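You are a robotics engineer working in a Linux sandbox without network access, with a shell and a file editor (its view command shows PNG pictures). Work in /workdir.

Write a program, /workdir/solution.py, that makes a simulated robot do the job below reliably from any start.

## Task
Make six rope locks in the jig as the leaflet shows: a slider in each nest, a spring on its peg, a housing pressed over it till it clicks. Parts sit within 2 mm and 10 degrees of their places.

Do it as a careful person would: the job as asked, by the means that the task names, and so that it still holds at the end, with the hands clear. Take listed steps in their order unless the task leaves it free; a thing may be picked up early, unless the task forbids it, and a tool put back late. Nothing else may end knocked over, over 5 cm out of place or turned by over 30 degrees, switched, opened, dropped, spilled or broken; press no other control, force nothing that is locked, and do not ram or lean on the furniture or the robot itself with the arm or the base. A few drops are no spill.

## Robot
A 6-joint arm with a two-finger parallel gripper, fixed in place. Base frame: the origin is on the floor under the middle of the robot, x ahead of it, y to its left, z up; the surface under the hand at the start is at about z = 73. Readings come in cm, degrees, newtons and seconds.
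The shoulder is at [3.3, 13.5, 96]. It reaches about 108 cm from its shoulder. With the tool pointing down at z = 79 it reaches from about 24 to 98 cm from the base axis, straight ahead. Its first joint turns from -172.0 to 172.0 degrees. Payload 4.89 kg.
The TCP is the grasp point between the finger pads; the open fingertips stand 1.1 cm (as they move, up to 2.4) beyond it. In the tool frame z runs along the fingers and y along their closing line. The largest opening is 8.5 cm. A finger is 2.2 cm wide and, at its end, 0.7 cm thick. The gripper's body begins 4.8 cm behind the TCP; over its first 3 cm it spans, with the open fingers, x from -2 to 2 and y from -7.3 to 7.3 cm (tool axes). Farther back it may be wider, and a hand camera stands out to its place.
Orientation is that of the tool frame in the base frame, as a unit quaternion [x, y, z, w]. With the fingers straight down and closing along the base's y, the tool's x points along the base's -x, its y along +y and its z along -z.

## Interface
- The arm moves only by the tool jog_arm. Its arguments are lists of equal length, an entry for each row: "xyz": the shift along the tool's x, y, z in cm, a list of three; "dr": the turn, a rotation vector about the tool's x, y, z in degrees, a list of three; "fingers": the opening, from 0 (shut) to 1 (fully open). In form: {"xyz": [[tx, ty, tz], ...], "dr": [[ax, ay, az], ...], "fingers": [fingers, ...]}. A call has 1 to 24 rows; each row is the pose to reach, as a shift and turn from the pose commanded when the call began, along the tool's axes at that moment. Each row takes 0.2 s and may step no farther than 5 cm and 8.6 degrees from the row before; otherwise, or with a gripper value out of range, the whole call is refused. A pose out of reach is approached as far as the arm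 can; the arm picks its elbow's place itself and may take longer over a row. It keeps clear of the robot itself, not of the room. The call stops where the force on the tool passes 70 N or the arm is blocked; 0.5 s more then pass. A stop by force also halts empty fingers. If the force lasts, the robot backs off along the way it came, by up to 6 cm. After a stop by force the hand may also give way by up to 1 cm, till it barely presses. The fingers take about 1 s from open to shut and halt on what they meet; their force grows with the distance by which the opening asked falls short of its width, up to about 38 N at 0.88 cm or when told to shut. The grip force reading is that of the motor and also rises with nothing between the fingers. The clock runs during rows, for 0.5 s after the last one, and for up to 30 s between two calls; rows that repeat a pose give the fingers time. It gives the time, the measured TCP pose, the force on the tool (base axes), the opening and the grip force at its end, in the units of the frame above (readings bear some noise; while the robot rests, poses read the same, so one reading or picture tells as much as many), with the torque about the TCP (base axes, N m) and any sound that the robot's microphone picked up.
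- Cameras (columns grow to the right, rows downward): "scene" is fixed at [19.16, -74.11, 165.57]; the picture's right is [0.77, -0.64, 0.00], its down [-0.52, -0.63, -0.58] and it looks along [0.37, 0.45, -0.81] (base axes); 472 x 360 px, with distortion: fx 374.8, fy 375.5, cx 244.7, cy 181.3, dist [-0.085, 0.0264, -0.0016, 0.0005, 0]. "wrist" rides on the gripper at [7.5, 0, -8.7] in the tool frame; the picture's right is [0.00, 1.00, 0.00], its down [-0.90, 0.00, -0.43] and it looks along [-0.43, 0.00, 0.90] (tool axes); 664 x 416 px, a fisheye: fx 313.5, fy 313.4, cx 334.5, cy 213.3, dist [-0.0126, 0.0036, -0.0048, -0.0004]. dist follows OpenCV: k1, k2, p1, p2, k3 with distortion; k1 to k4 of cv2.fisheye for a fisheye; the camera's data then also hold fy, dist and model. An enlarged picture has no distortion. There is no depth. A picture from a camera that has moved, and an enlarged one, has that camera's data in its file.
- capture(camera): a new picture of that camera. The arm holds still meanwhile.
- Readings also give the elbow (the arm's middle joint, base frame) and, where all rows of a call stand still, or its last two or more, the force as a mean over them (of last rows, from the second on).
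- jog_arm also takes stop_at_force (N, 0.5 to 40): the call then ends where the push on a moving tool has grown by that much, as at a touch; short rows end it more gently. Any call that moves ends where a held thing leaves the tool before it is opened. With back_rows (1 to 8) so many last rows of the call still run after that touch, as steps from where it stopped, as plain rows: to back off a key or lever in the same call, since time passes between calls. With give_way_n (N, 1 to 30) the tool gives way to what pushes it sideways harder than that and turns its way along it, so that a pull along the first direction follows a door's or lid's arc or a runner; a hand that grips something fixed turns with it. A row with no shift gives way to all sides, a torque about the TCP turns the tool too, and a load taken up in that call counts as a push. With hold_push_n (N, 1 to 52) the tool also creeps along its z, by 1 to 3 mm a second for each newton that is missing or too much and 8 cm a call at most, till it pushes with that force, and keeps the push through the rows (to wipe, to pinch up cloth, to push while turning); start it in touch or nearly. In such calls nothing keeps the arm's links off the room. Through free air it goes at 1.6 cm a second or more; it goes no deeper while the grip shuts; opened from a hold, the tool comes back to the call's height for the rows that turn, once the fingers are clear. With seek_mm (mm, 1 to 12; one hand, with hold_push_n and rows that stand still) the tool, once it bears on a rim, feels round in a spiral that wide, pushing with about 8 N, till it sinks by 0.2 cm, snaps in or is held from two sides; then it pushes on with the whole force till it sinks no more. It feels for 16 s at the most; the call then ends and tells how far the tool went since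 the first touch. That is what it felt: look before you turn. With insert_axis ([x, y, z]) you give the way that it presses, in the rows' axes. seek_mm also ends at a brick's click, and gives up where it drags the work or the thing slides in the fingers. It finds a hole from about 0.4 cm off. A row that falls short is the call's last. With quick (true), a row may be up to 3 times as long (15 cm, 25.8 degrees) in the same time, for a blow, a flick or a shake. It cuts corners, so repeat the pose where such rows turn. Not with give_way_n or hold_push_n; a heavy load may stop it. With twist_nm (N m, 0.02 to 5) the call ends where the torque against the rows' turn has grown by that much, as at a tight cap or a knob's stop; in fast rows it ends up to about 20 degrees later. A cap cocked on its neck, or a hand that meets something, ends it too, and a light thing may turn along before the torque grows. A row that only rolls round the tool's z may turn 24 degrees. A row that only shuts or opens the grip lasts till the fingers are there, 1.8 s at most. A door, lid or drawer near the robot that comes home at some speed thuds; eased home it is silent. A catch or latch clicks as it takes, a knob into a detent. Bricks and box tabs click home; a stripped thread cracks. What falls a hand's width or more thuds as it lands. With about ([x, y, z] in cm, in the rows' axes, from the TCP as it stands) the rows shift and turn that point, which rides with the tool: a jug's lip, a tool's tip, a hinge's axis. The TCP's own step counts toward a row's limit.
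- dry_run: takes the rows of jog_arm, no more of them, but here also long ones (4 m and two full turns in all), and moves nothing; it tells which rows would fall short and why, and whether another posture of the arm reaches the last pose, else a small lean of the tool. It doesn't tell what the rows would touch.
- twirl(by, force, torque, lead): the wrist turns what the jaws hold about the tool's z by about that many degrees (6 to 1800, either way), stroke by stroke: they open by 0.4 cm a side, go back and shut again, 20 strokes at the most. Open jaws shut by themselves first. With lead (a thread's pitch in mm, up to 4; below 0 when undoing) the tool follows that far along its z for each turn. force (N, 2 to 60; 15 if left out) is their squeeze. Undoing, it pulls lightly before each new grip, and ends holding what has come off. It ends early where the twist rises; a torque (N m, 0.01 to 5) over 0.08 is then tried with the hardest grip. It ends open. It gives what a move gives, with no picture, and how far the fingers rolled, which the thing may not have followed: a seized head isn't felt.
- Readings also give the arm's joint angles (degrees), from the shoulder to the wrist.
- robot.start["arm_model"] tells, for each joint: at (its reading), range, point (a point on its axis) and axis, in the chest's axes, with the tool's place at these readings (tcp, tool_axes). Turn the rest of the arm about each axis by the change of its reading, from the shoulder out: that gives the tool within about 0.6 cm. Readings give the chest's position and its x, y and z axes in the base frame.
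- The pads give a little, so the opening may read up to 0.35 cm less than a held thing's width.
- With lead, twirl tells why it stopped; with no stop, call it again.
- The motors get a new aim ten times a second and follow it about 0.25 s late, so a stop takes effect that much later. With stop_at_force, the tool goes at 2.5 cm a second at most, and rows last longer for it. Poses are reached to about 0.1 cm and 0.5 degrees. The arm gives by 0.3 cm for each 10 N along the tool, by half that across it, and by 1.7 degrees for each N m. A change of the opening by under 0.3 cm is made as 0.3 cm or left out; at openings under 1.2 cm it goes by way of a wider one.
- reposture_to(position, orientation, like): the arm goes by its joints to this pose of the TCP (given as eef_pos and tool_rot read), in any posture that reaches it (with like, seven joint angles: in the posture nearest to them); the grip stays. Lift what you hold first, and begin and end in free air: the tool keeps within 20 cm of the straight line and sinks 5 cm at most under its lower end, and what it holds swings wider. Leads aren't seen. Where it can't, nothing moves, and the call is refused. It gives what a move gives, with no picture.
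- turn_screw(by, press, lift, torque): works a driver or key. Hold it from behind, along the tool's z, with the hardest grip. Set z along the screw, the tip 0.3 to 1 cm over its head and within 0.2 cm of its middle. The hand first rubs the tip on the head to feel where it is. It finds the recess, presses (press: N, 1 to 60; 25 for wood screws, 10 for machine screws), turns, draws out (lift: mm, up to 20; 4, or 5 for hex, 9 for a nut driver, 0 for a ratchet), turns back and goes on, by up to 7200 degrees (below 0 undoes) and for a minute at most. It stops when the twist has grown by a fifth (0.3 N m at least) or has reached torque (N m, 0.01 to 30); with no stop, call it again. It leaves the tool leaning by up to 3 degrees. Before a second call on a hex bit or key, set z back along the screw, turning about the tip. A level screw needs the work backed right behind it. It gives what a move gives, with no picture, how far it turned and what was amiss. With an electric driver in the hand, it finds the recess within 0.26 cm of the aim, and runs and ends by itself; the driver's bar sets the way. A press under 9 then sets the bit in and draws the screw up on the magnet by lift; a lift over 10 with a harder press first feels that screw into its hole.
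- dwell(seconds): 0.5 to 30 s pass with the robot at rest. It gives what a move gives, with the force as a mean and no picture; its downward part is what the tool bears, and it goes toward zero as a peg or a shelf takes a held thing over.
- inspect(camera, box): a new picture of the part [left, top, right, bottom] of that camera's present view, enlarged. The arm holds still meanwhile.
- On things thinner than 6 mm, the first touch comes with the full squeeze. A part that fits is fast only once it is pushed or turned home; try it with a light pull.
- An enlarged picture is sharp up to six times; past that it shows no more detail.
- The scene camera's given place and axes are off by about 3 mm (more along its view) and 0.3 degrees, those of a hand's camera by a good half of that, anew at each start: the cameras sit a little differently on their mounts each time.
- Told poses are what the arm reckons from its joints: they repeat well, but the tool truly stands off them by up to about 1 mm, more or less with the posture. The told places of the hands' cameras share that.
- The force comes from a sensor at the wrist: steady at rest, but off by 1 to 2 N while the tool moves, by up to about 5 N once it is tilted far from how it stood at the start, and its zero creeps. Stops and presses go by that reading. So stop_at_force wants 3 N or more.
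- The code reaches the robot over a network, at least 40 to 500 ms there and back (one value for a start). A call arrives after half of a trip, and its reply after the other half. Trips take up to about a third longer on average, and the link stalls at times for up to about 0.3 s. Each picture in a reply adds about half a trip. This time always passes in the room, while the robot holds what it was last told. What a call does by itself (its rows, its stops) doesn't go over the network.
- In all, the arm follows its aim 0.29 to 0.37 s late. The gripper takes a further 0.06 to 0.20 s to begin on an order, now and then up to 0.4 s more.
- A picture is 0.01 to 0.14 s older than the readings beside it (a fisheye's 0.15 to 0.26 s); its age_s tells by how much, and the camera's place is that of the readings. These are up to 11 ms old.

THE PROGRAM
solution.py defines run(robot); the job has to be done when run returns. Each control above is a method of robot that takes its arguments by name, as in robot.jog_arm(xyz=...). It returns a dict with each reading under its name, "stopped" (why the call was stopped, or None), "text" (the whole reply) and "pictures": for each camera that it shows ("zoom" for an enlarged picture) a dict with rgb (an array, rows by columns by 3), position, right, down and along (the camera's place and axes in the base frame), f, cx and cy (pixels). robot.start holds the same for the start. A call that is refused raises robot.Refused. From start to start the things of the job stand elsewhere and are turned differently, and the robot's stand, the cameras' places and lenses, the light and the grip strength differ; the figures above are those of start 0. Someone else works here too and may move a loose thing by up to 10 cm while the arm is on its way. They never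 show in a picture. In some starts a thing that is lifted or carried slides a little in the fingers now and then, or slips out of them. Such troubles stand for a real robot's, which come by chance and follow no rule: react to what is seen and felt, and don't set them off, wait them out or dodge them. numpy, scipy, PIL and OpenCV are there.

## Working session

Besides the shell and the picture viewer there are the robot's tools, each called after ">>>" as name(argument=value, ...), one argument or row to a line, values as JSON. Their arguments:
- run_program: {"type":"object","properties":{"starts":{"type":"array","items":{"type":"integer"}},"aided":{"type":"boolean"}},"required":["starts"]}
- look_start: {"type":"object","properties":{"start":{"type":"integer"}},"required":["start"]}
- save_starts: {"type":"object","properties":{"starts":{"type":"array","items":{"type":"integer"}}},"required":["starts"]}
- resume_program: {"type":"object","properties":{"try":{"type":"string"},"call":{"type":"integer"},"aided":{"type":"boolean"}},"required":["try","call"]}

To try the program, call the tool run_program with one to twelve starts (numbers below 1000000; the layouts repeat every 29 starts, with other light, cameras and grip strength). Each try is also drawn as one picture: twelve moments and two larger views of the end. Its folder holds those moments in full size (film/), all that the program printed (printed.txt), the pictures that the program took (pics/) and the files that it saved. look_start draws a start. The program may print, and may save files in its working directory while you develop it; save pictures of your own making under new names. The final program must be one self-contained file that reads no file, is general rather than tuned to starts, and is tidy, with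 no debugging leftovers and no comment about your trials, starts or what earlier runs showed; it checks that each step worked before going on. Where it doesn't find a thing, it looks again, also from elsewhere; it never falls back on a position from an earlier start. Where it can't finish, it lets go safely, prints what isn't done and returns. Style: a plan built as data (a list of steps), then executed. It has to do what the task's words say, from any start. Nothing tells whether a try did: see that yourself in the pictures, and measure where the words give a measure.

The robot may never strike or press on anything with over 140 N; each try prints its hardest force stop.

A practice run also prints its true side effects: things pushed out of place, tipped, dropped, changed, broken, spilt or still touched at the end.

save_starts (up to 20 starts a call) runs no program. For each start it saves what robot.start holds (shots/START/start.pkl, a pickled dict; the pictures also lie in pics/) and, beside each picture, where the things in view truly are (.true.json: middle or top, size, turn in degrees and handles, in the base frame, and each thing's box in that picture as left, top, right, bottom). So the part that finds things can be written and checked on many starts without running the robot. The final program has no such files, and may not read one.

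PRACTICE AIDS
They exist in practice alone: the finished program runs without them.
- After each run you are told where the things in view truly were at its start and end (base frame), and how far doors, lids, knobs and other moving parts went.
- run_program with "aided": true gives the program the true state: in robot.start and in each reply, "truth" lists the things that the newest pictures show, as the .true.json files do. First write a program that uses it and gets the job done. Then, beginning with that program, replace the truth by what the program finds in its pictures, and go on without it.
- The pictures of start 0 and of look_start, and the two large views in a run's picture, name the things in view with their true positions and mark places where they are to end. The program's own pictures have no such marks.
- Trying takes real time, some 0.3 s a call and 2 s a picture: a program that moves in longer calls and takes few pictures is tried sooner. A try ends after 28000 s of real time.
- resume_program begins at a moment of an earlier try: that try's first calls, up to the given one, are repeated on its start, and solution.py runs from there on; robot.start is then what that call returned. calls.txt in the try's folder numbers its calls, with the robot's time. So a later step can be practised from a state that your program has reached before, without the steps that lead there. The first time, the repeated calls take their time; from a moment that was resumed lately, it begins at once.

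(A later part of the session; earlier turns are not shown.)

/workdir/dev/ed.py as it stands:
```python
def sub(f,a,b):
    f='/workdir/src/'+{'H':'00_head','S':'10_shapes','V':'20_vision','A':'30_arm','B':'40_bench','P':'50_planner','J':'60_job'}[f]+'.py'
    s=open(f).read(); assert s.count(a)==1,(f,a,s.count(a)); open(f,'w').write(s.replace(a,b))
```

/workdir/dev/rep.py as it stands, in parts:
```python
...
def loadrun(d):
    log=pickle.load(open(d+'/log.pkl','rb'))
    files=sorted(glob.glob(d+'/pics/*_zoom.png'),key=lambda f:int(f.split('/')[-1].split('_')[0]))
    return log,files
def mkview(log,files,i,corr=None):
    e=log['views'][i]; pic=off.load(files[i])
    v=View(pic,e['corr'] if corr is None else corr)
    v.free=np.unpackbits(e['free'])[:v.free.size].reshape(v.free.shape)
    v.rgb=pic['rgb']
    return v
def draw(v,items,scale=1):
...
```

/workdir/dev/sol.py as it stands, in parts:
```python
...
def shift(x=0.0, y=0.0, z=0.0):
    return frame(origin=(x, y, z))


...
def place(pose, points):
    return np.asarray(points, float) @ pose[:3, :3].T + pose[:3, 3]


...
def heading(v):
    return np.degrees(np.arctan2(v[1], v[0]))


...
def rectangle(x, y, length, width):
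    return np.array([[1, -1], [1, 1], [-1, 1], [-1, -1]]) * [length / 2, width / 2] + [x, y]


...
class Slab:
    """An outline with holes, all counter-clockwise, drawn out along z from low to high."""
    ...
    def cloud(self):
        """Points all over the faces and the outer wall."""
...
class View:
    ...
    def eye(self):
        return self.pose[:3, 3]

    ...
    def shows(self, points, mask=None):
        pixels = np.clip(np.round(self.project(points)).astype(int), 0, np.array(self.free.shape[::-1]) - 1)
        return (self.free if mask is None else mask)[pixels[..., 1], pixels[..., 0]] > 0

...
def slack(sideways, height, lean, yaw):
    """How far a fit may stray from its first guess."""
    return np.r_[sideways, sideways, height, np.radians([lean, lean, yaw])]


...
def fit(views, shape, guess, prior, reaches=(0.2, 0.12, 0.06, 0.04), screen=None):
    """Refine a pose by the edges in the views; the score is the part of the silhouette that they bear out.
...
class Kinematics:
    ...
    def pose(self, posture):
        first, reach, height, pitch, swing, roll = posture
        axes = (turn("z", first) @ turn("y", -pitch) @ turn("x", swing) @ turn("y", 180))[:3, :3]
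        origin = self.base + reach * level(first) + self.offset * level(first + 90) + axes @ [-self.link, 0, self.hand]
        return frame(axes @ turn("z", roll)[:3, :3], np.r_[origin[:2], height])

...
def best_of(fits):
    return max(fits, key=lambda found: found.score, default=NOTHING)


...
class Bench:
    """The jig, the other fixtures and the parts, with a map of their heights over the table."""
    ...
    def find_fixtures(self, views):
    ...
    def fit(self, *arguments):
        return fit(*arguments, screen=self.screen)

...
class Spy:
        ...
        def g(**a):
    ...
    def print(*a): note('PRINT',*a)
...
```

```bash
cd /workdir && cat src/60_job.py
```

```text
# ---------------------------------------------------------------- the job

CARRYING_HEIGHT = 5.6
INNER_SPOTS = [(u, 8) for u in range(-36, 37, 18)] + [(u, -13) for u in range(36, -37, -18)]
OUTER_SPOTS = [(-52, 10), (-52, -12), (-40, -30), (-20, -31), (0, -31), (20, -31), (40, -30), (52, -12), (52, 10)]


@dataclass(frozen=True)
class Fitting:
    """How a kind of part goes on.

    Over its seat: the height where it may first touch, and that below which it has entered.
    Then the push in N with which it is lowered, and the steps of the search along and across it.
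    """
    entry: float
    entered: float
    push: float
    stride: tuple


FITTINGS = {SLIDER: Fitting(0.8, 0.4, 14.0, (0.12, 0.06)),
            SPRING: Fitting(1.2, 0.4, 3.5, (0.08, 0.08)),
            HOUSING: Fitting(2.65, 0.9, 5.0, (0.25, 0.07))}
SEARCH = [(0, 0), (0, 0), (0, 1), (0, -1), (1, 0), (-1, 0), (1, 1), (-1, -1), (1, -1), (-1, 1)]


class Job:
    """The robot's skills. `load` is the part in the hand and its grasp; `doubts` are places to look at again."""

    def __init__(self, robot):
        self.arm, scene = Arm(robot), robot.start["pictures"]["scene"]
        middle = scene["position"] + scene["along"] * (TABLE_GUESS - scene["position"][2]) / scene["along"][2]
        self.scene = shift(*middle) @ turn("z", heading(middle - self.arm.kinematics.base) - 90)
        self.bench, self.overview, self.jig_views = Bench(self.scene), None, []
        self.load, self.doubts, self.failed, self.suspicions = None, [], [], []

    # ---- moving and looking

    def planner(self, *without):
        return Planner(self.bench, self.arm, [part for part in self.bench.parts if part not in without], self.failed)

    def move(self, poses, opening=None, **options):
        stopped = self.arm.follow(poses, opening, **options)
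        if stopped:
            self.doubts.append(self.arm.pose[:3, 3])
            raise Setback(f"the move ended early: {stopped}")

    def creep(self, *poses, opening=None):
        """A short move near things, which ends at a touch."""
        self.move(poses, opening, pace=0.5, stop_at_force=8)

    def feel(self, pose, force):
        """Go slowly toward the pose until it is reached or something is in the way; how far the tool stays above it."""
        self.arm.follow([pose], pace=0.15, stop_at_force=force)
        if self.load:
            self.check_load()
        return self.arm.pose[2, 3] - pose[2, 3]

    def held_points(self):
        return place(self.load[1].hold, self.load[0].shape.hull[::3]) if self.load else np.zeros((0, 3))

    def travel(self, goal, opening=None):
        width = self.arm.width if self.load else max(self.arm.width, opening or 0)
        self.move(self.planner().way(goal, width, self.held_points()), opening)
        if self.load:
            self.check_load()

    def look(self, point, half):
        return self.arm.look(point, half, [place(self.arm.pose, self.held_points())] if self.load else [])

    def tour(self, stations, distance, half, **options):
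        """Pictures of the points, each from its bearing."""
        views = []
        for point, bearing in stations:
            pose = self.planner().vantage(point, distance, bearing, **options)
            if pose is not None:
                self.travel(pose, None if self.load else FULL_OPENING)
                views.append(self.look(point, half))
        return views

    # ---- finding things

    def find_jig(self):
        """Find the jig from above the middle of the scene camera's picture, then measure it and the hand's camera."""
        self.move([self.arm.kinematics.lifted(self.arm.aim, TABLE_GUESS + 36)])
        for aside, bearing in ((0, 0), (-20, 20), (20, -20)):
            guess = self.scene @ shift(x=aside)
            self.bench = Bench(guess)
            for view in self.tour([(guess[:3, 3], bearing)], 52, 34):
                edges, self.overview = EdgeMap(view, TABLE_GUESS + 1.4, 0.25), view
                rough = max((edges.match(JIG, guess @ turn("z", yaw), 22, 200) for yaw in range(-90, 90, 2)),
                            key=lambda match: match[0])[1]
                found = fit([view], JIG, rough, slack(1, 0.01, 0.1, 5), (0.5, 0.3, 0.2))
                note('jig',found.score) #DEV
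                if found.score > 0.3:
                    return self.measure_jig(found.pose)
        raise Setback("the jig is not in sight")

    def measure_jig(self, jig):
        self.bench, middle = Bench(jig), jig[:3, 3] + 1.4 * UP
        self.bench.keep_off_leaflet()
        views = self.tour([(middle, 0)], 27, 9.5, tilts=(25, 10))
        views += self.tour([(middle, bearing) for bearing in (85, 0, -85, -160)], 18, 9.5)
        jig, self.arm.correction = calibrate(views, jig)
        scores = [fit([view], NEST_WALLS, jig, slack(0.01, 0.01, 0.01, 0.01), (0.06,)).score for view in views]
        note('cal',np.round(scores,2),jig[:3,3],self.arm.correction[:3,3]) #DEV
        if len(views) < 3 or np.median(scores) < 0.4:
            self.arm.correction = np.eye(4)
            raise Setback("the pictures of the jig do not agree")
        self.overview.pose = self.overview.told @ self.arm.correction
        self.bench, self.jig_views = Bench(jig), views
        self.bench.keep_off_leaflet()

    def survey(self, spots, bearing=0.0):
        return self.tour([(place(self.bench.jig, [u, v, 1]), bearing) for u, v in spots], 37, 14)

    def find_parts(self):
        views = self.survey(INNER_SPOTS)
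        self.bench = Bench(self.bench.jig)
        self.bench.find_fixtures([self.overview] + views)
        self.bench.study(self.jig_views + views)
        if not self.bench.complete(0.5):
            self.bench.study(self.survey(OUTER_SPOTS) + views)
        note('parts',self) #DEV

    def look_again(self, point, distance=26, half=11):
        point = np.r_[point[:2], self.bench.table + 1]
        self.bench.review(self.tour([(point, -40), (point, 40)], distance, half))
        self.audit([nest for nest in range(len(NESTS))
                    if np.linalg.norm((self.bench.seat(SLIDER, nest)[:3, 3] - point)[:2]) < 3.5])

    def audit(self, nests):
        """Check what sits in the nests. A part counts as gone only if it shows from none of three sides."""
        middle, readings = raised(self.bench.jig, 3)[:3, 3], {nest: [] for nest in nests}
        square = wrapped(heading(self.bench.jig[:3, 1]) - heading(middle - self.arm.kinematics.base))
        for bearing in (0, 30, -30):
            pose = self.planner().vantage(middle, 25, square + bearing, (20, 30, 40)) if readings else None
            if pose is None:
                continue
            self.travel(pose, None if self.load else FULL_OPENING)
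            for nest in list(readings):
                seen = self.bench.read_nest(self.look(self.bench.seat(SPRING, nest)[:3, 3], 3.5), nest)
                readings[nest].append(seen)
                if [part.proud for part in seen] == [part.proud for part in self.bench.stack(nest)]:
                    del readings[nest]
        for nest, seen in readings.items():
            if seen:
                self.bench.restack(nest, max(seen, key=len))

    def search(self, found, rounds):
        """Look for missing parts until `found` holds: near the hand, then over the whole table from changing sides."""
        near = np.array(INNER_SPOTS + OUTER_SPOTS)
        near = near[np.argsort(np.linalg.norm(near - place(self.bench.to_jig, self.arm.pose[:3, 3])[:2], axis=1))]
        for spots, bearing in ((near[:5], 0), (INNER_SPOTS, 30), (OUTER_SPOTS, 0), (INNER_SPOTS, -50))[:rounds]:
            if not found():
                self.bench.study(self.survey(spots, bearing))
        return found()

    # ---- taking and leaving

    def check_load(self):
        if self.arm.width < 0.3:
            self.doubts.append(self.arm.pose[:3, 3])
            self.load = None
            raise Setback("the part has left the fingers")

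    def take(self, part, choose):
        """Take the part with the grasp that `choose` picks, after a close look from just above it."""
        looked = False
        for _ in range(4):
            grasp = choose(self.planner(part), part)
            if grasp is None:
                self.doubts.append(part.centre)
                raise Setback(f"there is no way to take the {part.shape.name}")
            if looked and same_pose(grasp.standoff, self.arm.aim, 1.5, 14):
                break
            self.failed.append(grasp.tool)
            self.travel(grasp.standoff, grasp.opening)
            view, looked = self.look(part.centre, 5), True
            if not self.bench.refit(part, view):
                self.doubts.append(part.centre)
                raise Setback(f"the {part.shape.name} is not as it was seen before")
            self.failed.pop()
            for other in self.bench.loose():
                if other is not part and apart(other.pose, part.pose) < 4.5:
                    self.bench.refit(other, view)
        self.grasp(part, grasp)
        return grasp

    def grasp(self, part, grasp):
        self.failed.append(grasp.tool)
        self.doubts.append(part.centre)
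        self.creep(grasp.standoff, grasp.tool @ shift(z=-0.6), opening=grasp.opening)
        lying_spring = part.shape is SPRING and not part.standing
        self.feel(raised(grasp.tool, -0.15 * lying_spring), 3 if lying_spring else 4)
        if gap(self.arm.pose, grasp.tool)[0] > 0.35:
            raise Setback("the fingers met something on their way down")
        by_the_ends = lying_spring and grasp.width > 1.5
        self.arm.grip(grasp.width - 0.45 if by_the_ends else 0.0)
        note('grip',part.shape.name,self.arm.width,grasp.width,(inverse(grasp.tool)@self.arm.pose)[:3,3]) #DEV
        if not max(0.4, 0.7 * grasp.width) < self.arm.width < grasp.width + 0.35:
            self.arm.grip(max(grasp.opening, self.arm.width + 0.6))
            raise Setback(f"the fingers did not close on the {part.shape.name}")
        grasp.hold = shift(*(inverse(self.arm.pose) @ grasp.tool)[:3, 3] * [1, 0, 1]) @ grasp.hold
        self.bench.parts.remove(part)
        self.load = part, grasp
        self.creep(raised(self.arm.aim, 3.0))
        self.check_load()
        self.failed.pop()
        self.doubts.pop()

    def let_go(self, opening):
        self.arm.grip(opening)
        self.bench.parts.append(self.load[0])
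        self.load = None
        self.creep(self.arm.aim @ shift(z=-STANDOFF))

    def set_down(self):
        """Put the held part on the spot that its grasp names, on some free spot, or else back."""
        part, grasp = self.load
        goal, grasp.goal = grasp.goal, None
        if goal is None:
            goal = self.planner().parking(part.shape, grasp)
        if goal is None:
            goal = grasp.tool @ grasp.hold
        tool = goal @ inverse(grasp.hold)
        self.travel(raised(tool, 3.0))
        if not self.arm.follow([raised(tool, 0.7)], pace=0.5, stop_at_force=4):
            self.feel(raised(tool, -0.9), 3)
        above = self.arm.pose[2, 3] - tool[2, 3]
        note('set',part.shape.name,above) #DEV
        if abs(above) > 0.3:
            self.doubts.append(goal[:3, 3])
        if above > 1.0:
            raise Setback("the spot is not free")
        part.pose, part.score = goal, 0.7
        self.let_go(grasp.opening)

    def relocate(self, part, depth=0):
        """Move a part to a free spot; a neighbour that is in the way goes first."""
        if depth < 2 and self.planner(part).moving_grasp(part) is None:
            neighbour = self.blocker(part.centre, [part], lambda planner: planner.moving_grasp(part) is not None)
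            if neighbour is not None:
                return self.relocate(neighbour, depth + 1)
        self.take(part, Planner.cramped_grasp)
        self.set_down()

    def blocker(self, point, gone, works):
        """The loose part near the point that must go before `works` holds, or None."""
        near = sorted((part for part in self.bench.loose() if part not in gone),
                      key=lambda part: np.linalg.norm(part.centre - point))[:4]
        near = [part for part in near if np.linalg.norm(part.centre - point) < 15]
        return next((part for k, part in enumerate(near) if works(self.planner(*gone, *near[:k + 1]))), None)

    def clear_jig(self):
        """Move away the parts that would be hemmed in once the nests are full."""
        locks = [Part(HOUSING, self.bench.seat(HOUSING, nest)) for nest in range(len(NESTS))]
        for _ in range(12):
            among_locks = Planner(self.bench, self.arm, locks, [])
            hemmed = [part for part in self.bench.loose()
                      if min(apart(part.pose, lock.pose) for lock in locks) < 7 and not among_locks.top_grasp(part)]
            if not hemmed:
                return
            self.relocate(next((part for part in hemmed if self.planner(part).raising_grasp(part)), hemmed[0]))
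        raise Setback("parts still lie about the nests")

    # ---- fitting

    def suspect(self, reason, point=None):
        """Break off for what a picture suggests, unless that has been looked into twice for this part."""
        if self.suspicions.count(reason) < 2:
            self.suspicions.append(reason)
            self.doubts += [] if point is None else [point]
            raise Setback(reason)

    def check_hold(self):
        """Look whether the part still lies in the fingers as it was taken."""
        part, grasp = self.load
        pose = self.arm.pose @ grasp.hold
        view = self.arm.look(pose[:3, 3], 3.0)
        self.record(view,'check_hold',pose[:3,3]) #DEV
        if part.shape is SPRING:
            fits = [find_coil(view, pose, span, view.free) for span in (0.1, 0.8)]
        else:
            fits = [fit([view], part.shape, pose @ shift(*slide), slack(0.2, 0.001, 0.5, 0.5))
                    for slide in ((0, 0), (-0.3, 0), (0.3, 0), (-0.6, 0), (0.6, 0), (0, -0.6))]
        found = best_of(fits) if best_of(fits).score > fits[0].score + 0.07 else fits[0]
        note('hold',part.shape.name,fits[0].score,best_of(fits).score,(inverse(self.arm.pose)@found.pose)[:3,3]-grasp.hold[:3,3]) #DEV
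        if gap(found.pose, pose)[0] > 0.22:
            self.suspect(f"the {part.shape.name} has slid in the fingers")

    def sight_seat(self, shape, nest):
        """The part's seat as it shows from here, which leaves out most errors of the arm and the camera."""
        seat = self.bench.seat(shape, nest)
        view = self.look(self.bench.seat(SLIDER, nest)[:3, 3], 3.5)
        if shape is SLIDER:
            base = self.bench.jig @ shift(*NESTS[nest])
            found = self.bench.fit([view], NEST, base, slack(0.15, 0.001, 0.001, 0.5))
        else:
            base, found = self.bench.seat(SLIDER, nest), self.bench.fit_seated(view, SLIDER, nest)
        note('seat',shape.name,found.score,found.share,(inverse(base)@found.pose)[:3,3]) #DEV
        if found.score < 0.55 or apart(found.pose, base) > 0.35:
            self.suspect("the nest does not look as it should", seat[:3, 3])
            return seat
        if shape is HOUSING and not self.bench.shows_spring(view, found.pose):
            self.suspect("the spring does not show on its peg", seat[:3, 3])
        return found.pose @ inverse(base) @ seat

    def nearer_way(self, seat, hold):
        """From the seat to the tool, for that way round of the part which turns the wrist less."""
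        ways = [turn("y", yaw) @ inverse(hold) for yaw in (0, 180)]
        return min(ways, key=lambda way: abs(self.arm.kinematics.posture(seat @ way)[5]))

    def insert(self, nest):
        """Bring the held part down onto its seat, feeling sideways where it catches."""
        part, grasp = self.load
        fitting, seat = FITTINGS[part.shape], self.bench.seat(part.shape, nest)
        way, clear = self.nearer_way(seat, grasp.hold), self.bench.table + CARRYING_HEIGHT - part.shape.bottom(seat)
        self.travel(raised(seat @ way, clear) @ shift(x=-3))
        seat = self.sight_seat(part.shape, nest)
        self.creep(raised(seat @ way, clear))
        self.check_hold()
        for along, across in np.array(SEARCH) * fitting.stride:
            tool = seat @ shift(x=along, z=across) @ way
            self.creep(raised(tool, fitting.entry + 0.45))
            above = self.feel(raised(tool, -0.1), fitting.push) - 0.1
            note('ins',part.shape.name,along,across,above,(inverse(seat)@self.arm.pose@grasp.hold)[:3,3][[0,2]],self.arm.force) #DEV
            if above < fitting.entered:
                return tool
            self.arm.follow([raised(self.arm.aim, fitting.entry + 0.45 - above)], pace=0.5)
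        self.doubts.append(seat[:3, 3])
        raise Setback(f"the {part.shape.name} does not go on")

    def press_home(self, tool):
        """Push in small steps until the housing is heard to snap; tells whether it did."""
        rest = self.arm.force[2]
        for depth in np.arange(0.3, 3.5, 0.3):
            if self.arm.clicked or self.arm.force[2] - rest > 50:
                break
            self.arm.follow([raised(tool, -depth)], pace=0.15)
        note('press',self.arm.force[2]-rest,self.arm.pose[2,3]-tool[2,3],self.arm.clicked) #DEV
        self.arm.follow([raised(tool, min(0.05, self.arm.pose[2, 3] - tool[2, 3] + 0.1))], pace=0.5)
        return self.arm.clicked

    def push_down(self, housing):
        """Press a proud housing with the shut fingers. If it is caught on the slider, it counts as loose."""
        seat = self.bench.seat(HOUSING, housing.nest)
        tool = seat @ self.nearer_way(seat, shift(z=tip_length(0) + HOUSING.half[1]) @ turn("x", -90))
        self.travel(raised(tool, 4.0), 0.0)
        self.arm.clicked = False
        if self.feel(raised(tool, -0.1), FITTINGS[HOUSING].push) - 0.1 > FITTINGS[HOUSING].entered:
            housing.nest, housing.proud = None, False
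        elif self.press_home(tool):
            housing.pose, housing.proud = seat, False
        else:
            self.doubts.append(housing.centre)
        self.creep(raised(tool, 4.0))

    def verify(self, part):
        """Whether a picture from here shows the part on its seat."""
        view = self.look(part.centre, 3.5)
        if part.shape is SPRING:
            return self.bench.shows_spring(view, self.bench.fit_seated(view, SLIDER, part.nest).pose)
        found = self.bench.fit_seated(view, part.shape, part.nest)
        note('verify',part.shape.name,found.score,found.share,(inverse(part.pose)@found.pose)[:3,3]) #DEV
        return found.score > 0.6

    def ready_part(self, shape, nest):
        """A part of this kind that can be taken from above and fitted, once all that hinders is moved."""
        seat = self.bench.seat(shape, nest)
        for _ in range(8):
            if not self.search(lambda: self.bench.loose(shape), 4):
                raise Impasse(f"no loose {shape.name} is in sight")
            parts = sorted(self.bench.loose(shape), key=lambda part: (part.score < 0.5, apart(part.pose, seat)))
            ready = next((part for part in parts if self.planner(part).top_grasp(part)), None)
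            stack = self.bench.stack(nest) + [ready]
            if not self.planner(*stack).admits_fitting(shape, seat):
                hindrance = self.blocker(seat[:3, 3], stack, lambda planner: planner.admits_fitting(shape, seat))
                if hindrance is not None:
                    self.relocate(hindrance)
                    continue
            if ready is not None:
                return ready
            movable = (part for choose in (Planner.raising_grasp, Planner.moving_grasp)
                       for part in parts if choose(self.planner(part), part))
            self.relocate(next(movable, parts[0]))
        raise Setback(f"no {shape.name} could be made ready")

    def add_part(self, shape, nest):
        part = self.ready_part(shape, nest)
        self.take(part, Planner.top_grasp)
        self.arm.clicked = False
        tool = self.insert(nest)
        part.proud = shape is HOUSING and not self.press_home(tool)
        part.pose, part.nest, self.suspicions = self.bench.seat(shape, nest), nest, []
        self.let_go(thickness(shape) + 1.0)
        if not part.proud and not self.verify(part):
            self.doubts.append(part.centre)
            raise Setback(f"the {shape.name} does not show on its seat")

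    def fit_part(self, shape, nest):
        """See to it that the nest holds this part, and those that go under it."""
        for missing in STACK[len(self.bench.stack(nest)):STACK.index(shape) + 1]:
            self.add_part(missing, nest)
        if self.bench.stack(nest)[-1].proud:
            self.push_down(self.bench.stack(nest)[-1])
        if not self.bench.holds(shape, nest):
            raise Setback(f"the {shape.name} has not clicked")

    # ---- recovery and ending

    def recover(self):
        """Back off, look again at all that is in doubt, set down what is in the hand and find what has gone astray."""
        if not self.load and not self.doubts:
            return
        if self.arm.pose[2, 3] < self.bench.table + 12:
            self.arm.follow([raised(self.arm.pose, 3.0)], pace=0.5, stop_at_force=15)
        if self.load and self.arm.width < 0.3:
            self.load = None
        while self.load or self.doubts:
            if self.doubts:
                point = self.doubts.pop()
                self.doubts = [other for other in self.doubts if np.linalg.norm((other - point)[:2]) > 5]
                self.look_again(point)
            else:
                part = self.load[0]
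                self.set_down()
                self.doubts.append(part.centre)
        if self.bench.parts:
            self.search(self.bench.complete, 2)

    def withdraw(self):
        """Leave the hand empty and well above the work; a part still in it is lowered until it touches."""
        if self.load:
            part, grasp = self.load
            above = part.shape.bottom(self.arm.pose @ grasp.hold) - self.bench.table
            self.arm.follow([raised(self.arm.pose, -above)], pace=0.5, stop_at_force=4)
            self.arm.grip(grasp.opening)
            self.load = None
        self.arm.follow([self.arm.kinematics.lifted(self.arm.aim, self.bench.table + 25)])
        self.arm.grip(FULL_OPENING)


@dataclass
class Step:
    name: str
    action: Callable
    arguments: tuple = ()
    vital: bool = False


def make_plan(job):
    nests = range(len(NESTS))
    return [Step("find the jig", job.find_jig, vital=True),
            Step("find the parts", job.find_parts, vital=True),
            Step("clear the jig", job.clear_jig),
            *(Step(f"fit {shape.name} {nest + 1}", job.fit_part, (shape, nest)) for shape in STACK for nest in nests),
            Step("check the locks", job.audit, (nests,)),
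            *(Step(f"complete lock {nest + 1}", job.fit_part, (HOUSING, nest)) for nest in nests)]


def attempt(job, step, tries=10):
    """Carry out a step, recovering from setbacks; tells whether it got done."""
    for _ in range(tries):
        try:
            job.recover()
            step.action(*step.arguments)
            return True
        except Exception as reason:
            print(f"{step.name}: {reason}")
            if not isinstance(reason, Setback): note('CRASH',traceback.format_exc()) #DEV
            if isinstance(reason, Impasse):
                break
    return False


def run(robot):
    job = Job(robot)
    for step in make_plan(job):
        if not begin(job,step): continue #DEV
        if not attempt(job, step) and step.vital:
            break
    job.withdraw()
    missing = [f"{shape.name} {nest + 1}" for shape in STACK for nest in range(len(NESTS))
               if not job.bench.holds(shape, nest)]
    print("Not fitted: " + ", ".join(missing) if missing else "Six rope locks are assembled.")
```

```bash
cd /workdir && cat dev/fx.py dev/tail.py dev/build.sh dev/final.sh dev/sum.sh dev/mk.py dev/replay.py; ls runs/*/pics -d
```

```text
from rep import *
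import sol
for run in ['030_start24','030_start20']+[f'032_start{s}' for s in (5,12,14,17,21)]:
    log,files=loadrun('/workdir/runs/'+run); st=log['views'][-1]; corr=st['corr']
    V=[mkview(log,files,i,corr) for i in [0]+list(range(6,16))]
    T={x['name']:x for c,ts in log['truth'] for x in ts}; T['peg bar']=T['spring rack']
    b=Bench(st['state'][0]); N=[]; sol.note=lambda *a:N.append(a[2]); b.find_fixtures(V)
    print(run,[(s.name[:3],round(float(sc),2),(p[:2,3]-T[s.name]['centre'][:2]).round(2).tolist()) for (s,p),sc in zip(b.fixtures[2:],N[1:])])
    if '24' in run:
        s,p=b.fixtures[3]; q=p.copy(); q[:2,3]=T[s.name]['centre'][:2]; f=fit(V,s,q,slack(1,.001,.001,3),(.15,.1)); print(f.score,f.pose[:3,3])
        v=max(V[1:],key=lambda v:v.shows(place(p,s.hull)).mean()); cv2.imwrite('o.png',draw(v,[(s,p)],1.4))


import pickle, time, sys, base64, traceback
DATA=dict(views=[],notes=[],states=[]); T0=time.time(); JOB=[]
RESUME=None
FAULTS={}
#INJECT
def _f(v):
    if isinstance(v,(float,np.floating)): return f'{v:.2f}'
    if isinstance(v,np.ndarray): return '['+' '.join(f'{x:.2f}' for x in v.ravel())+']'
    if isinstance(v,Job): return ' '.join(f'{p.shape.name[:2]}{p.score:.2f}' for p in v.bench.parts)
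    return str(v)
def note(*a):
    if JOB: DATA['notes'].append(f"{time.time()-T0:4.0f}s c{JOB[0].calls} v{len(DATA['views'])-1} "+' '.join(map(_f,a)))
def _state(b): return None if b is None else (b.jig,[(s.name,p) for s,p in b.fixtures],[(p.shape.name,p.pose,p.score,p.nest) for p in b.parts])
SH={s.name:s for s in (SLIDER,SPRING,HOUSING,LEAFLET,PEG_BAR,*RACKS,JIG)}
def mkbench(state):
    jig,fx,parts=state; B=Bench(jig)
    for n,p in fx[1:]: B.add_fixture(SH[n],p)
    B.parts=[Part(SH[n],p,s,nest) for n,p,s,nest in parts]; return B
def begin(job,step):
    global RESUME
    if RESUME:
        if step.name!=RESUME['step']: return False
        job.bench=mkbench(RESUME['state']); job.arm.correction=RESUME['corr']; RESUME=None
        job.arm._read(JOB[0]._r.dwell(seconds=0.5)); job.arm.aim=job.arm.pose; job.arm.opening=job.arm.width
        if 'script' in FAULTS: FAULTS['script'](job)
    if FAULTS.get('stop')==step.name: FAULTS['stopped']=1; FAULTS.get('atstop',id)(job)
    if FAULTS.get('stopped') and step.name not in FAULTS.get('also',()): return False
    note('step',step.name)
    DATA['states'].append(dict(step=step.name,call=JOB[0].calls,state=_state(job.bench),corr=job.arm.correction.copy()))
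    return True
class Spy:
    def __init__(s,robot): s._r=robot; s.start=RESUME['start'] if RESUME else robot.start; s.Refused=robot.Refused; s.calls=0
    def __getattr__(s,k):
        f=getattr(s._r,k)
        def g(**a):
            s.calls+=1; r=f(**a)
            if r.get('truth'): DATA.setdefault('truth',[]).append((s.calls,r['truth']))
            if k=='jog_arm':
                DATA.setdefault('moves',[]).append((s.calls,r['t'],r['eef_pos'],r['tool_rot'],r['grip_width'],r['contact_force'],r['stopped']))
                t=r['text'].lower(); DATA.setdefault('texts',{})[s.calls]=r['text']
                for w in ('thud','crack'):
                    if w in t: note('SOUND',t[max(0,t.index(w)-30):t.index(w)+40].replace('\n',' '))
            return r
        return g
def record(self,v,tag,point):
    DATA['views'].append(dict(tag=tag,call=JOB[0].calls,tool=self.arm.pose,width=self.arm.width,corr=self.arm.correction.copy(),point=np.array(point),free=np.packbits(v.free),state=_state(self.bench),load=self.load and (self.load[0].shape.name,self.load[1].hold)))
Job.record=record
_look=Job.look
def look(self,point,half):
    v=_look(self,point,half); self.record(v,sys._getframe(1).f_code.co_name,point)
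    return v
Job.look=look
_travel=Job.travel
RNG=np.random.default_rng()
def travel(self,goal,opening=None):
    if self.load and RNG.random()<FAULTS.get('drop',0):
        poses=self.planner().way(goal,self.arm.width,self.held_points())
        k=RNG.integers(1,len(poses)+1)
        self.move(poses[:k]); w=self.arm.width
        note('DROP',self.load[0].shape.name,(self.arm.pose@self.load[1].hold)[:3,3])
        self.arm.grip(w+0.8); self.arm.follow([raised(self.arm.aim,0.5)]); self.arm.grip(0.0); self.check_load()
    return _travel(self,goal,opening)
Job.travel=travel
_run=run
def run(robot):
    global print, T0
    robot=Spy(robot); JOB[:]=[robot]; DATA.clear(); DATA.update(views=[],notes=[],states=[]); T0=time.time(); import builtins
    def print(*a): note('PRINT',*a)
    try: _run(robot)
    except Exception: note('CRASH',traceback.format_exc()); raise
    finally:
        pickle.dump(DATA,open('log.pkl','wb')); open('notes.txt','w').write('\n'.join(DATA['notes'])+'\n')
        import resource; builtins.print(resource.getrusage(0).ru_maxrss//1024,'MB;',sum('PRINT' in n for n in DATA['notes'])-1,'setbacks;',DATA['notes'][-1][:110])
#!/bin/bash
cd /workdir; cat src/*.py dev/tail.py > dev/sol.py; python -m py_compile dev/sol.py && cp dev/sol.py solution.py
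#!/bin/bash
cd /workdir; cat src/*.py | grep -v '#DEV' > solution.py; python -m py_compile solution.py; rm -rf __pycache__
#!/bin/bash
for r in "$@"; do echo "== $r"; grep -E "PRINT|SOUND|CRASH|DROP" /workdir/runs/$r/notes.txt | sed 's/; the commanded.*//; s/the move ended early: stopped in//; s/PRINT //' | awk '{k=$0; sub(/^ *[0-9]+s c[0-9]+ v[0-9]+ /,"",k); if(k==p){n++}else{if(n)print "      x"n" more"; n=0; print substr($0,1,140)}; p=k}' | head -${N:-16}; done
import sys,subprocess
subprocess.run(['bash','/workdir/dev/build.sh'])
s=open('/workdir/dev/sol.py').read().replace('#INJECT',open(sys.argv[1]).read()); open('/workdir/solution.py','w').write(s)
"""offline replay of a run's pictures with an ideal arm"""
from rep import *
import sol
class Replay:
    Refused=Exception
    def __init__(s,run):
        s.start=pickle.load(open(f"/workdir/shots/{int(run.split('start')[1])%29}/start.pkl",'rb'))
        d=f'/workdir/runs/{run}'
        s.start['pictures']['wrist']=dict(s.start['pictures']['wrist'],**{k:v for k,v in off.load(d+'/pics/000_wrist.png').items()})
        s.files=sorted(glob.glob(d+'/pics/*_zoom.png'),key=lambda f:int(f.split('/')[-1].split('_')[0]))
        s.k=0; s.calls=0; s.pose=frame(Rotation.from_quat(s.start['tool_rot']).as_matrix(),s.start['eef_pos']); s.w=8.53; s.rows=[]
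    def jog_arm(s,xyz,dr,fingers,**o):
        s.calls+=1
        rows=[s.pose@frame(Rotation.from_rotvec(r,degrees=True).as_matrix(),x) for x,r in zip(xyz,dr)]
        s.rows.append((s.calls,rows)); s.pose=rows[-1]; s.w=fingers[-1]*8.53
        return dict(eef_pos=s.pose[:3,3],tool_rot=Rotation.from_matrix(s.pose[:3,:3]).as_quat(),grip_width=s.w,contact_force=[0,0,0],text='',stopped=None)
    def inspect(s,**o):
        s.calls+=1; s.k+=1
        return dict(pictures=dict(zoom=off.load(s.files[s.k-1])))
def begin_job(run,parts=True):
    r=Replay(run); job=Job(r); sol.JOB[:]=[r]
    job.find_jig()
    if parts: job.find_parts()
    return r,job
def getview(r,job,i,width=8.53):
    r.k=i; job.arm.width=width; v=job.arm.look(np.array([50,0,70.]),3); v.rgb=off.load(r.files[i])['rgb']; return v
def parts(b): 
    for p in b.parts: print(p.shape.name,f'{p.score:.2f}',p.centre,'y',p.pose[:3,1],'uv',place(b.to_jig,p.centre))
runs/002_start0/pics
runs/030_start20/pics
runs/030_start21/pics
runs/030_start24/pics
runs/031_start21/pics
runs/031_start24/pics
runs/032_start12/pics
runs/032_start14/pics
runs/032_start17/pics
runs/032_start21/pics
runs/032_start5/pics
```

```bash
cd /workdir/dev && cat > /tmp/e.py <<'EOF'
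from ed import sub
sub('B','''                found = fit(views, shape, max(matches, key=lambda m: m[0])[1], slack(1, 0.001, 0.001, 3),
                            (0.5, 0.3, 0.15, 0.1))
''','''                prior, reaches = slack(1, 0.001, 0.001, 3), (0.5, 0.3, 0.15, 0.1)
                rough = fit(views, shape, max(matches, key=lambda m: m[0])[1], prior, reaches)
                found = best_of(fit(views, shape, rough.pose @ shift(*step), prior, reaches[1:])
                                for step in itertools.product((0, -0.5, 0.5), repeat=2))
''')
EOF
PYTHONPATH=. python /tmp/e.py && bash build.sh && cat > fx.py <<'EOF'
from rep import *
import sol,time
for run in ['030_start24','030_start20']+[f'032_start{s}' for s in (5,12,14,17,21)]:
    log,files=loadrun('/workdir/runs/'+run); st=log['views'][-1]; corr=st['corr']
    V=[mkview(log,files,i,corr) for i in [0]+list(range(6,16))]
    T={x['name']:x for c,ts in log['truth'] for x in ts}; T['peg bar']=T.get('spring rack')
    b=Bench(st['state'][0]); N=[]; sol.note=lambda *a:N.append(a[2]); t=time.time(); b.find_fixtures(V)
    print(run,round(time.time()-t,1),round(N[0],2),[(s.name[:3],round(float(sc),2),(p[:2,3]-T[s.name]['centre'][:2]).round(2).tolist() if T.get(s.name) else None) for (s,p),sc in zip(b.fixtures[2:],N[1:])])
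EOF
python fx.py
```

```text
030_start24 4.9 0.84 [('hou', 0.65, [-0.09, -0.06]), ('sli', 0.7, [-0.03, -0.01]), ('peg', 0.64, [-0.03, 0.1])]
030_start20 4.7 0.91 [('hou', 0.64, None), ('sli', 0.64, None), ('peg', 0.58, None)]
032_start5 4.9 0.8 [('hou', 0.67, [-0.12, 0.03]), ('sli', 0.71, [-0.11, 0.18]), ('peg', 0.7, [-0.1, 0.15])]
032_start12 5.1 0.77 [('hou', 0.61, [-0.04, 0.08]), ('sli', 0.61, [-0.05, 0.18]), ('peg', 0.55, [0.08, -0.69])]
032_start14 5.0 0.82 [('hou', 0.63, None), ('sli', 0.69, None), ('peg', 0.71, None)]
032_start17 5.0 0.85 [('hou', 0.64, [-0.03, -0.03]), ('sli', 0.67, [0.06, 0.04]), ('peg', 0.66, [0.09, -0.02])]
032_start21 4.9 0.85 [('hou', 0.7, [0.02, 0.06]), ('sli', 0.71, [-0.02, -0.13]), ('peg', 0.64, [0.06, -0.16])]
```

```bash
cd /workdir/dev && cat > /tmp/q.py <<'EOF'
from rep import *
import sol,time
run='032_start12'
log,files=loadrun('/workdir/runs/'+run); st=log['views'][-1]; corr=st['corr']
V=[mkview(log,files,i,corr) for i in [0]+list(range(6,16))]
T={x['name']:x for c,ts in log['truth'] for x in ts}
print(T['spring rack'])
b=Bench(st['state'][0]); b.find_fixtures(V)
s,p=b.fixtures[4]; print(p[:3,3],heading(p[:3,0]))
vs=sorted(V[1:],key=lambda v:-v.shows(place(p,s.cloud[::20])).mean())[:2]
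ims=[draw(v,[(s,p)],1.0) for v in vs]; h=min(i.shape[0] for i in ims)
cv2.imwrite('o.png',np.hstack([i[:h] for i in ims]))
EOF
PYTHONPATH=. python /tmp/q.py
```

```text
Traceback (most recent call last):
  File "/tmp/q.py", line 1, in <module>
    from rep import *
  File "/workdir/dev/rep.py", line 1, in <module>
    import sys,glob,pickle,numpy as np,cv2
ModuleNotFoundError: No module named 'cv2'
```

View /workdir/dev/o.png

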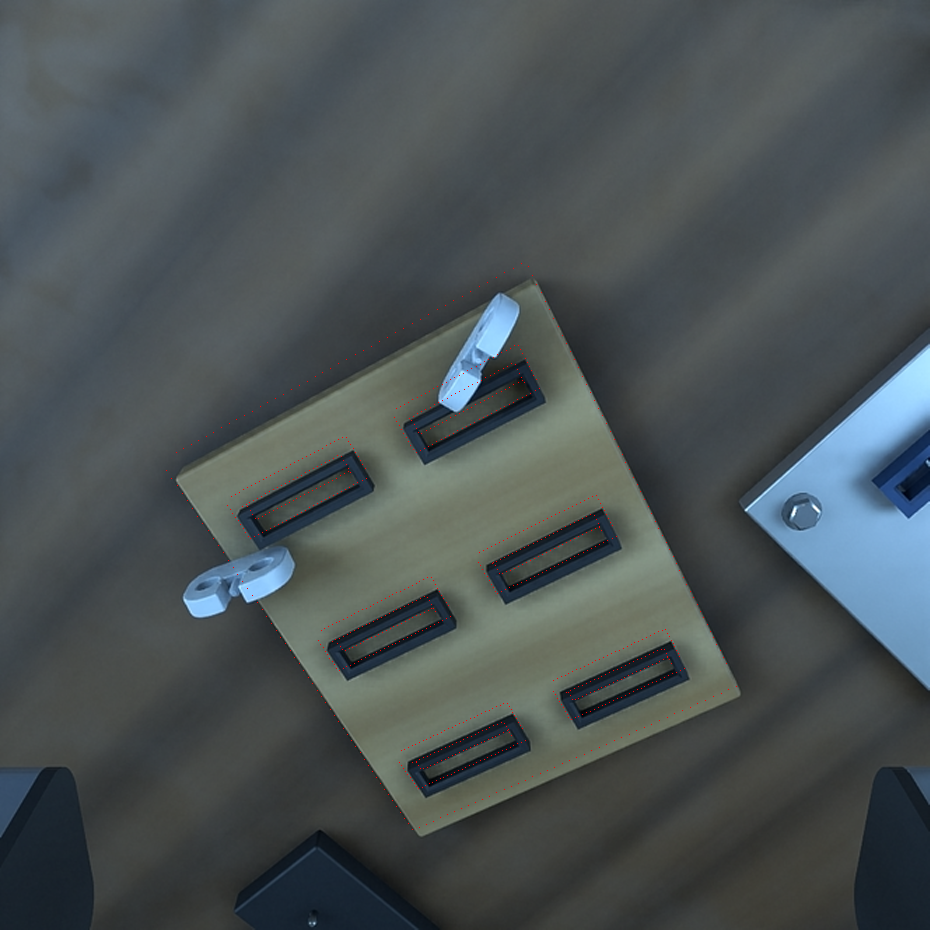

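```bash
cd /workdir/dev && cp /tmp/q.py q.py && python q.py
```

```text
{'name': 'spring rack', 'centre': [68.0, -79.0, 73.9], 'size': [4.8, 20.4, 1.9], 'yaw': -90.0, 'tilt': 0, 'foot_top_z': [73.0, 74.9]}
[ 68.08 -79.69  72.98] -89.9251010478236
```

View /workdir/dev/o.png

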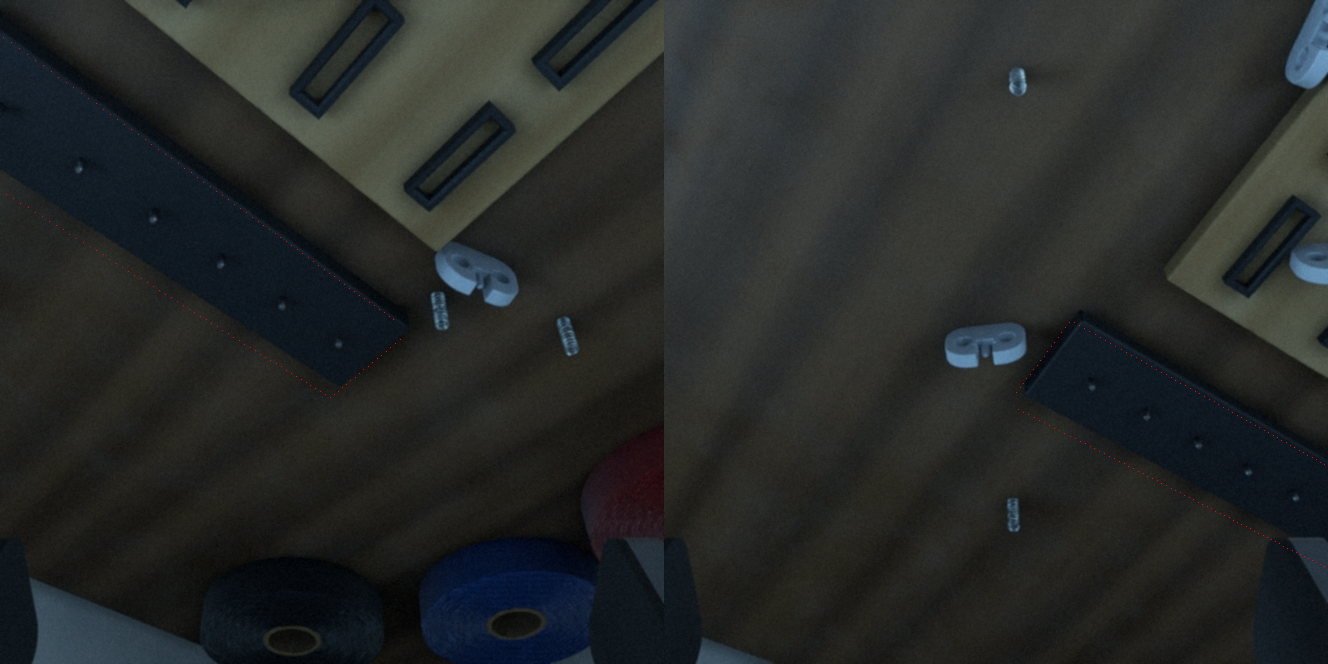

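```bash
cd /workdir/dev && cat >> q.py <<'EOF'
for dx in np.arange(-1.2,0.5,0.2):
    f=fit(V,s,p@shift(x=dx),slack(1,.001,.001,3),(.3,.15,.1)); g=fit(V,s,p@shift(x=dx),slack(1,.001,.001,3),(.15,.1)); print(round(dx,1),round(f.score,2),f.pose[:2,3].round(2),round(g.score,2),g.pose[:2,3].round(2))
EOF
python q.py | tail -9
```

```text
-1.2 0.31 [ 68.06 -78.74] 0.28 [ 68.06 -78.74]
-1.0 0.47 [ 68.02 -78.75] 0.3 [ 68.03 -78.73]
-0.8 0.56 [ 68.11 -78.84] 0.53 [ 68.06 -78.87]
-0.6 0.56 [ 68.09 -78.85] 0.42 [ 68.01 -78.87]
-0.4 0.52 [ 68.08 -79.69] 0.26 [ 68.05 -79.56]
-0.2 0.57 [ 68.05 -79.7 ] 0.51 [ 68.04 -79.7 ]
-0.0 0.56 [ 68.05 -79.7 ] 0.55 [ 68.03 -79.7 ]
0.2 0.43 [ 68.04 -79.71] 0.29 [ 68.02 -79.71]
0.4 0.3 [ 68.03 -79.71] 0.24 [ 68.01 -79.73]
```

```bash
cd /workdir/dev && cat > e.py <<'EOF'
from ed import sub
sub('S','''    """An outline with holes, all counter-clockwise, drawn out along z from low to high."""
    CELL = 0.02

    def __init__(self, outline, low, high, holes=(), rounding=0.0, spacing=0.1, creases=()):
        self.outline, self.holes, self.creases = outline, holes, np.reshape(creases, (-1, 2))
''','''    """An outline with holes, all counter-clockwise, drawn out along z from low to high.

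    Besides its silhouette, pictures show its upright `creases` and, if it is `bevelled`, the whole rim of its top.
    """
    CELL = 0.02

    def __init__(self, outline, low, high, holes=(), rounding=0.0, spacing=0.1, creases=(), bevelled=False):
        self.outline, self.holes, self.creases, self.bevelled = outline, holes, np.reshape(creases, (-1, 2)), bevelled
''')
sub('S','''            chosen = wall_seen != (side * (eye[2] - z) > 0)
''','''            chosen = (wall_seen != (side * (eye[2] - z) > 0)) | (self.bevelled and side > 0)
''')
sub('S','Slab(rectangle(0, 0, 4.8, 20.4), 0, 1.2, spacing=0.3)','Slab(rectangle(0, 0, 4.8, 20.4), 0, 1.2, spacing=0.3, bevelled=True)')
sub('S','Slab(rectangle(0, 0, 13.2, 16.4), 0, 1.2, spacing=0.3)','Slab(rectangle(0, 0, 13.2, 16.4), 0, 1.2, spacing=0.3, bevelled=True)')
sub('B','(0, -0.5, 0.5)','(0, -0.6, 0.6)')
EOF
python e.py && bash build.sh && python fx.py
```

```text
030_start24 5.7 0.84 [('hou', 0.66, [-0.08, -0.04]), ('sli', 0.7, [-0.03, -0.01]), ('peg', 0.69, [-0.04, 0.12])]
030_start20 5.4 0.91 [('hou', 0.64, None), ('sli', 0.62, None), ('peg', 0.7, None)]
032_start5 5.5 0.8 [('hou', 0.67, [-0.12, 0.05]), ('sli', 0.69, [-0.11, 0.16]), ('peg', 0.7, [-0.13, 0.22])]
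032_start12 5.6 0.77 [('hou', 0.61, [-0.04, 0.08]), ('sli', 0.6, [-0.05, 0.17]), ('peg', 0.59, [0.06, 0.29])]
032_start14 5.4 0.82 [('hou', 0.63, None), ('sli', 0.68, None), ('peg', 0.68, None)]
032_start17 5.4 0.85 [('hou', 0.64, [-0.03, -0.02]), ('sli', 0.66, [0.05, 0.05]), ('peg', 0.6, [0.04, 0.09])]
032_start21 5.3 0.85 [('hou', 0.69, [0.03, 0.06]), ('sli', 0.7, [-0.02, -0.14]), ('peg', 0.72, [-0.06, -0.21])]
```

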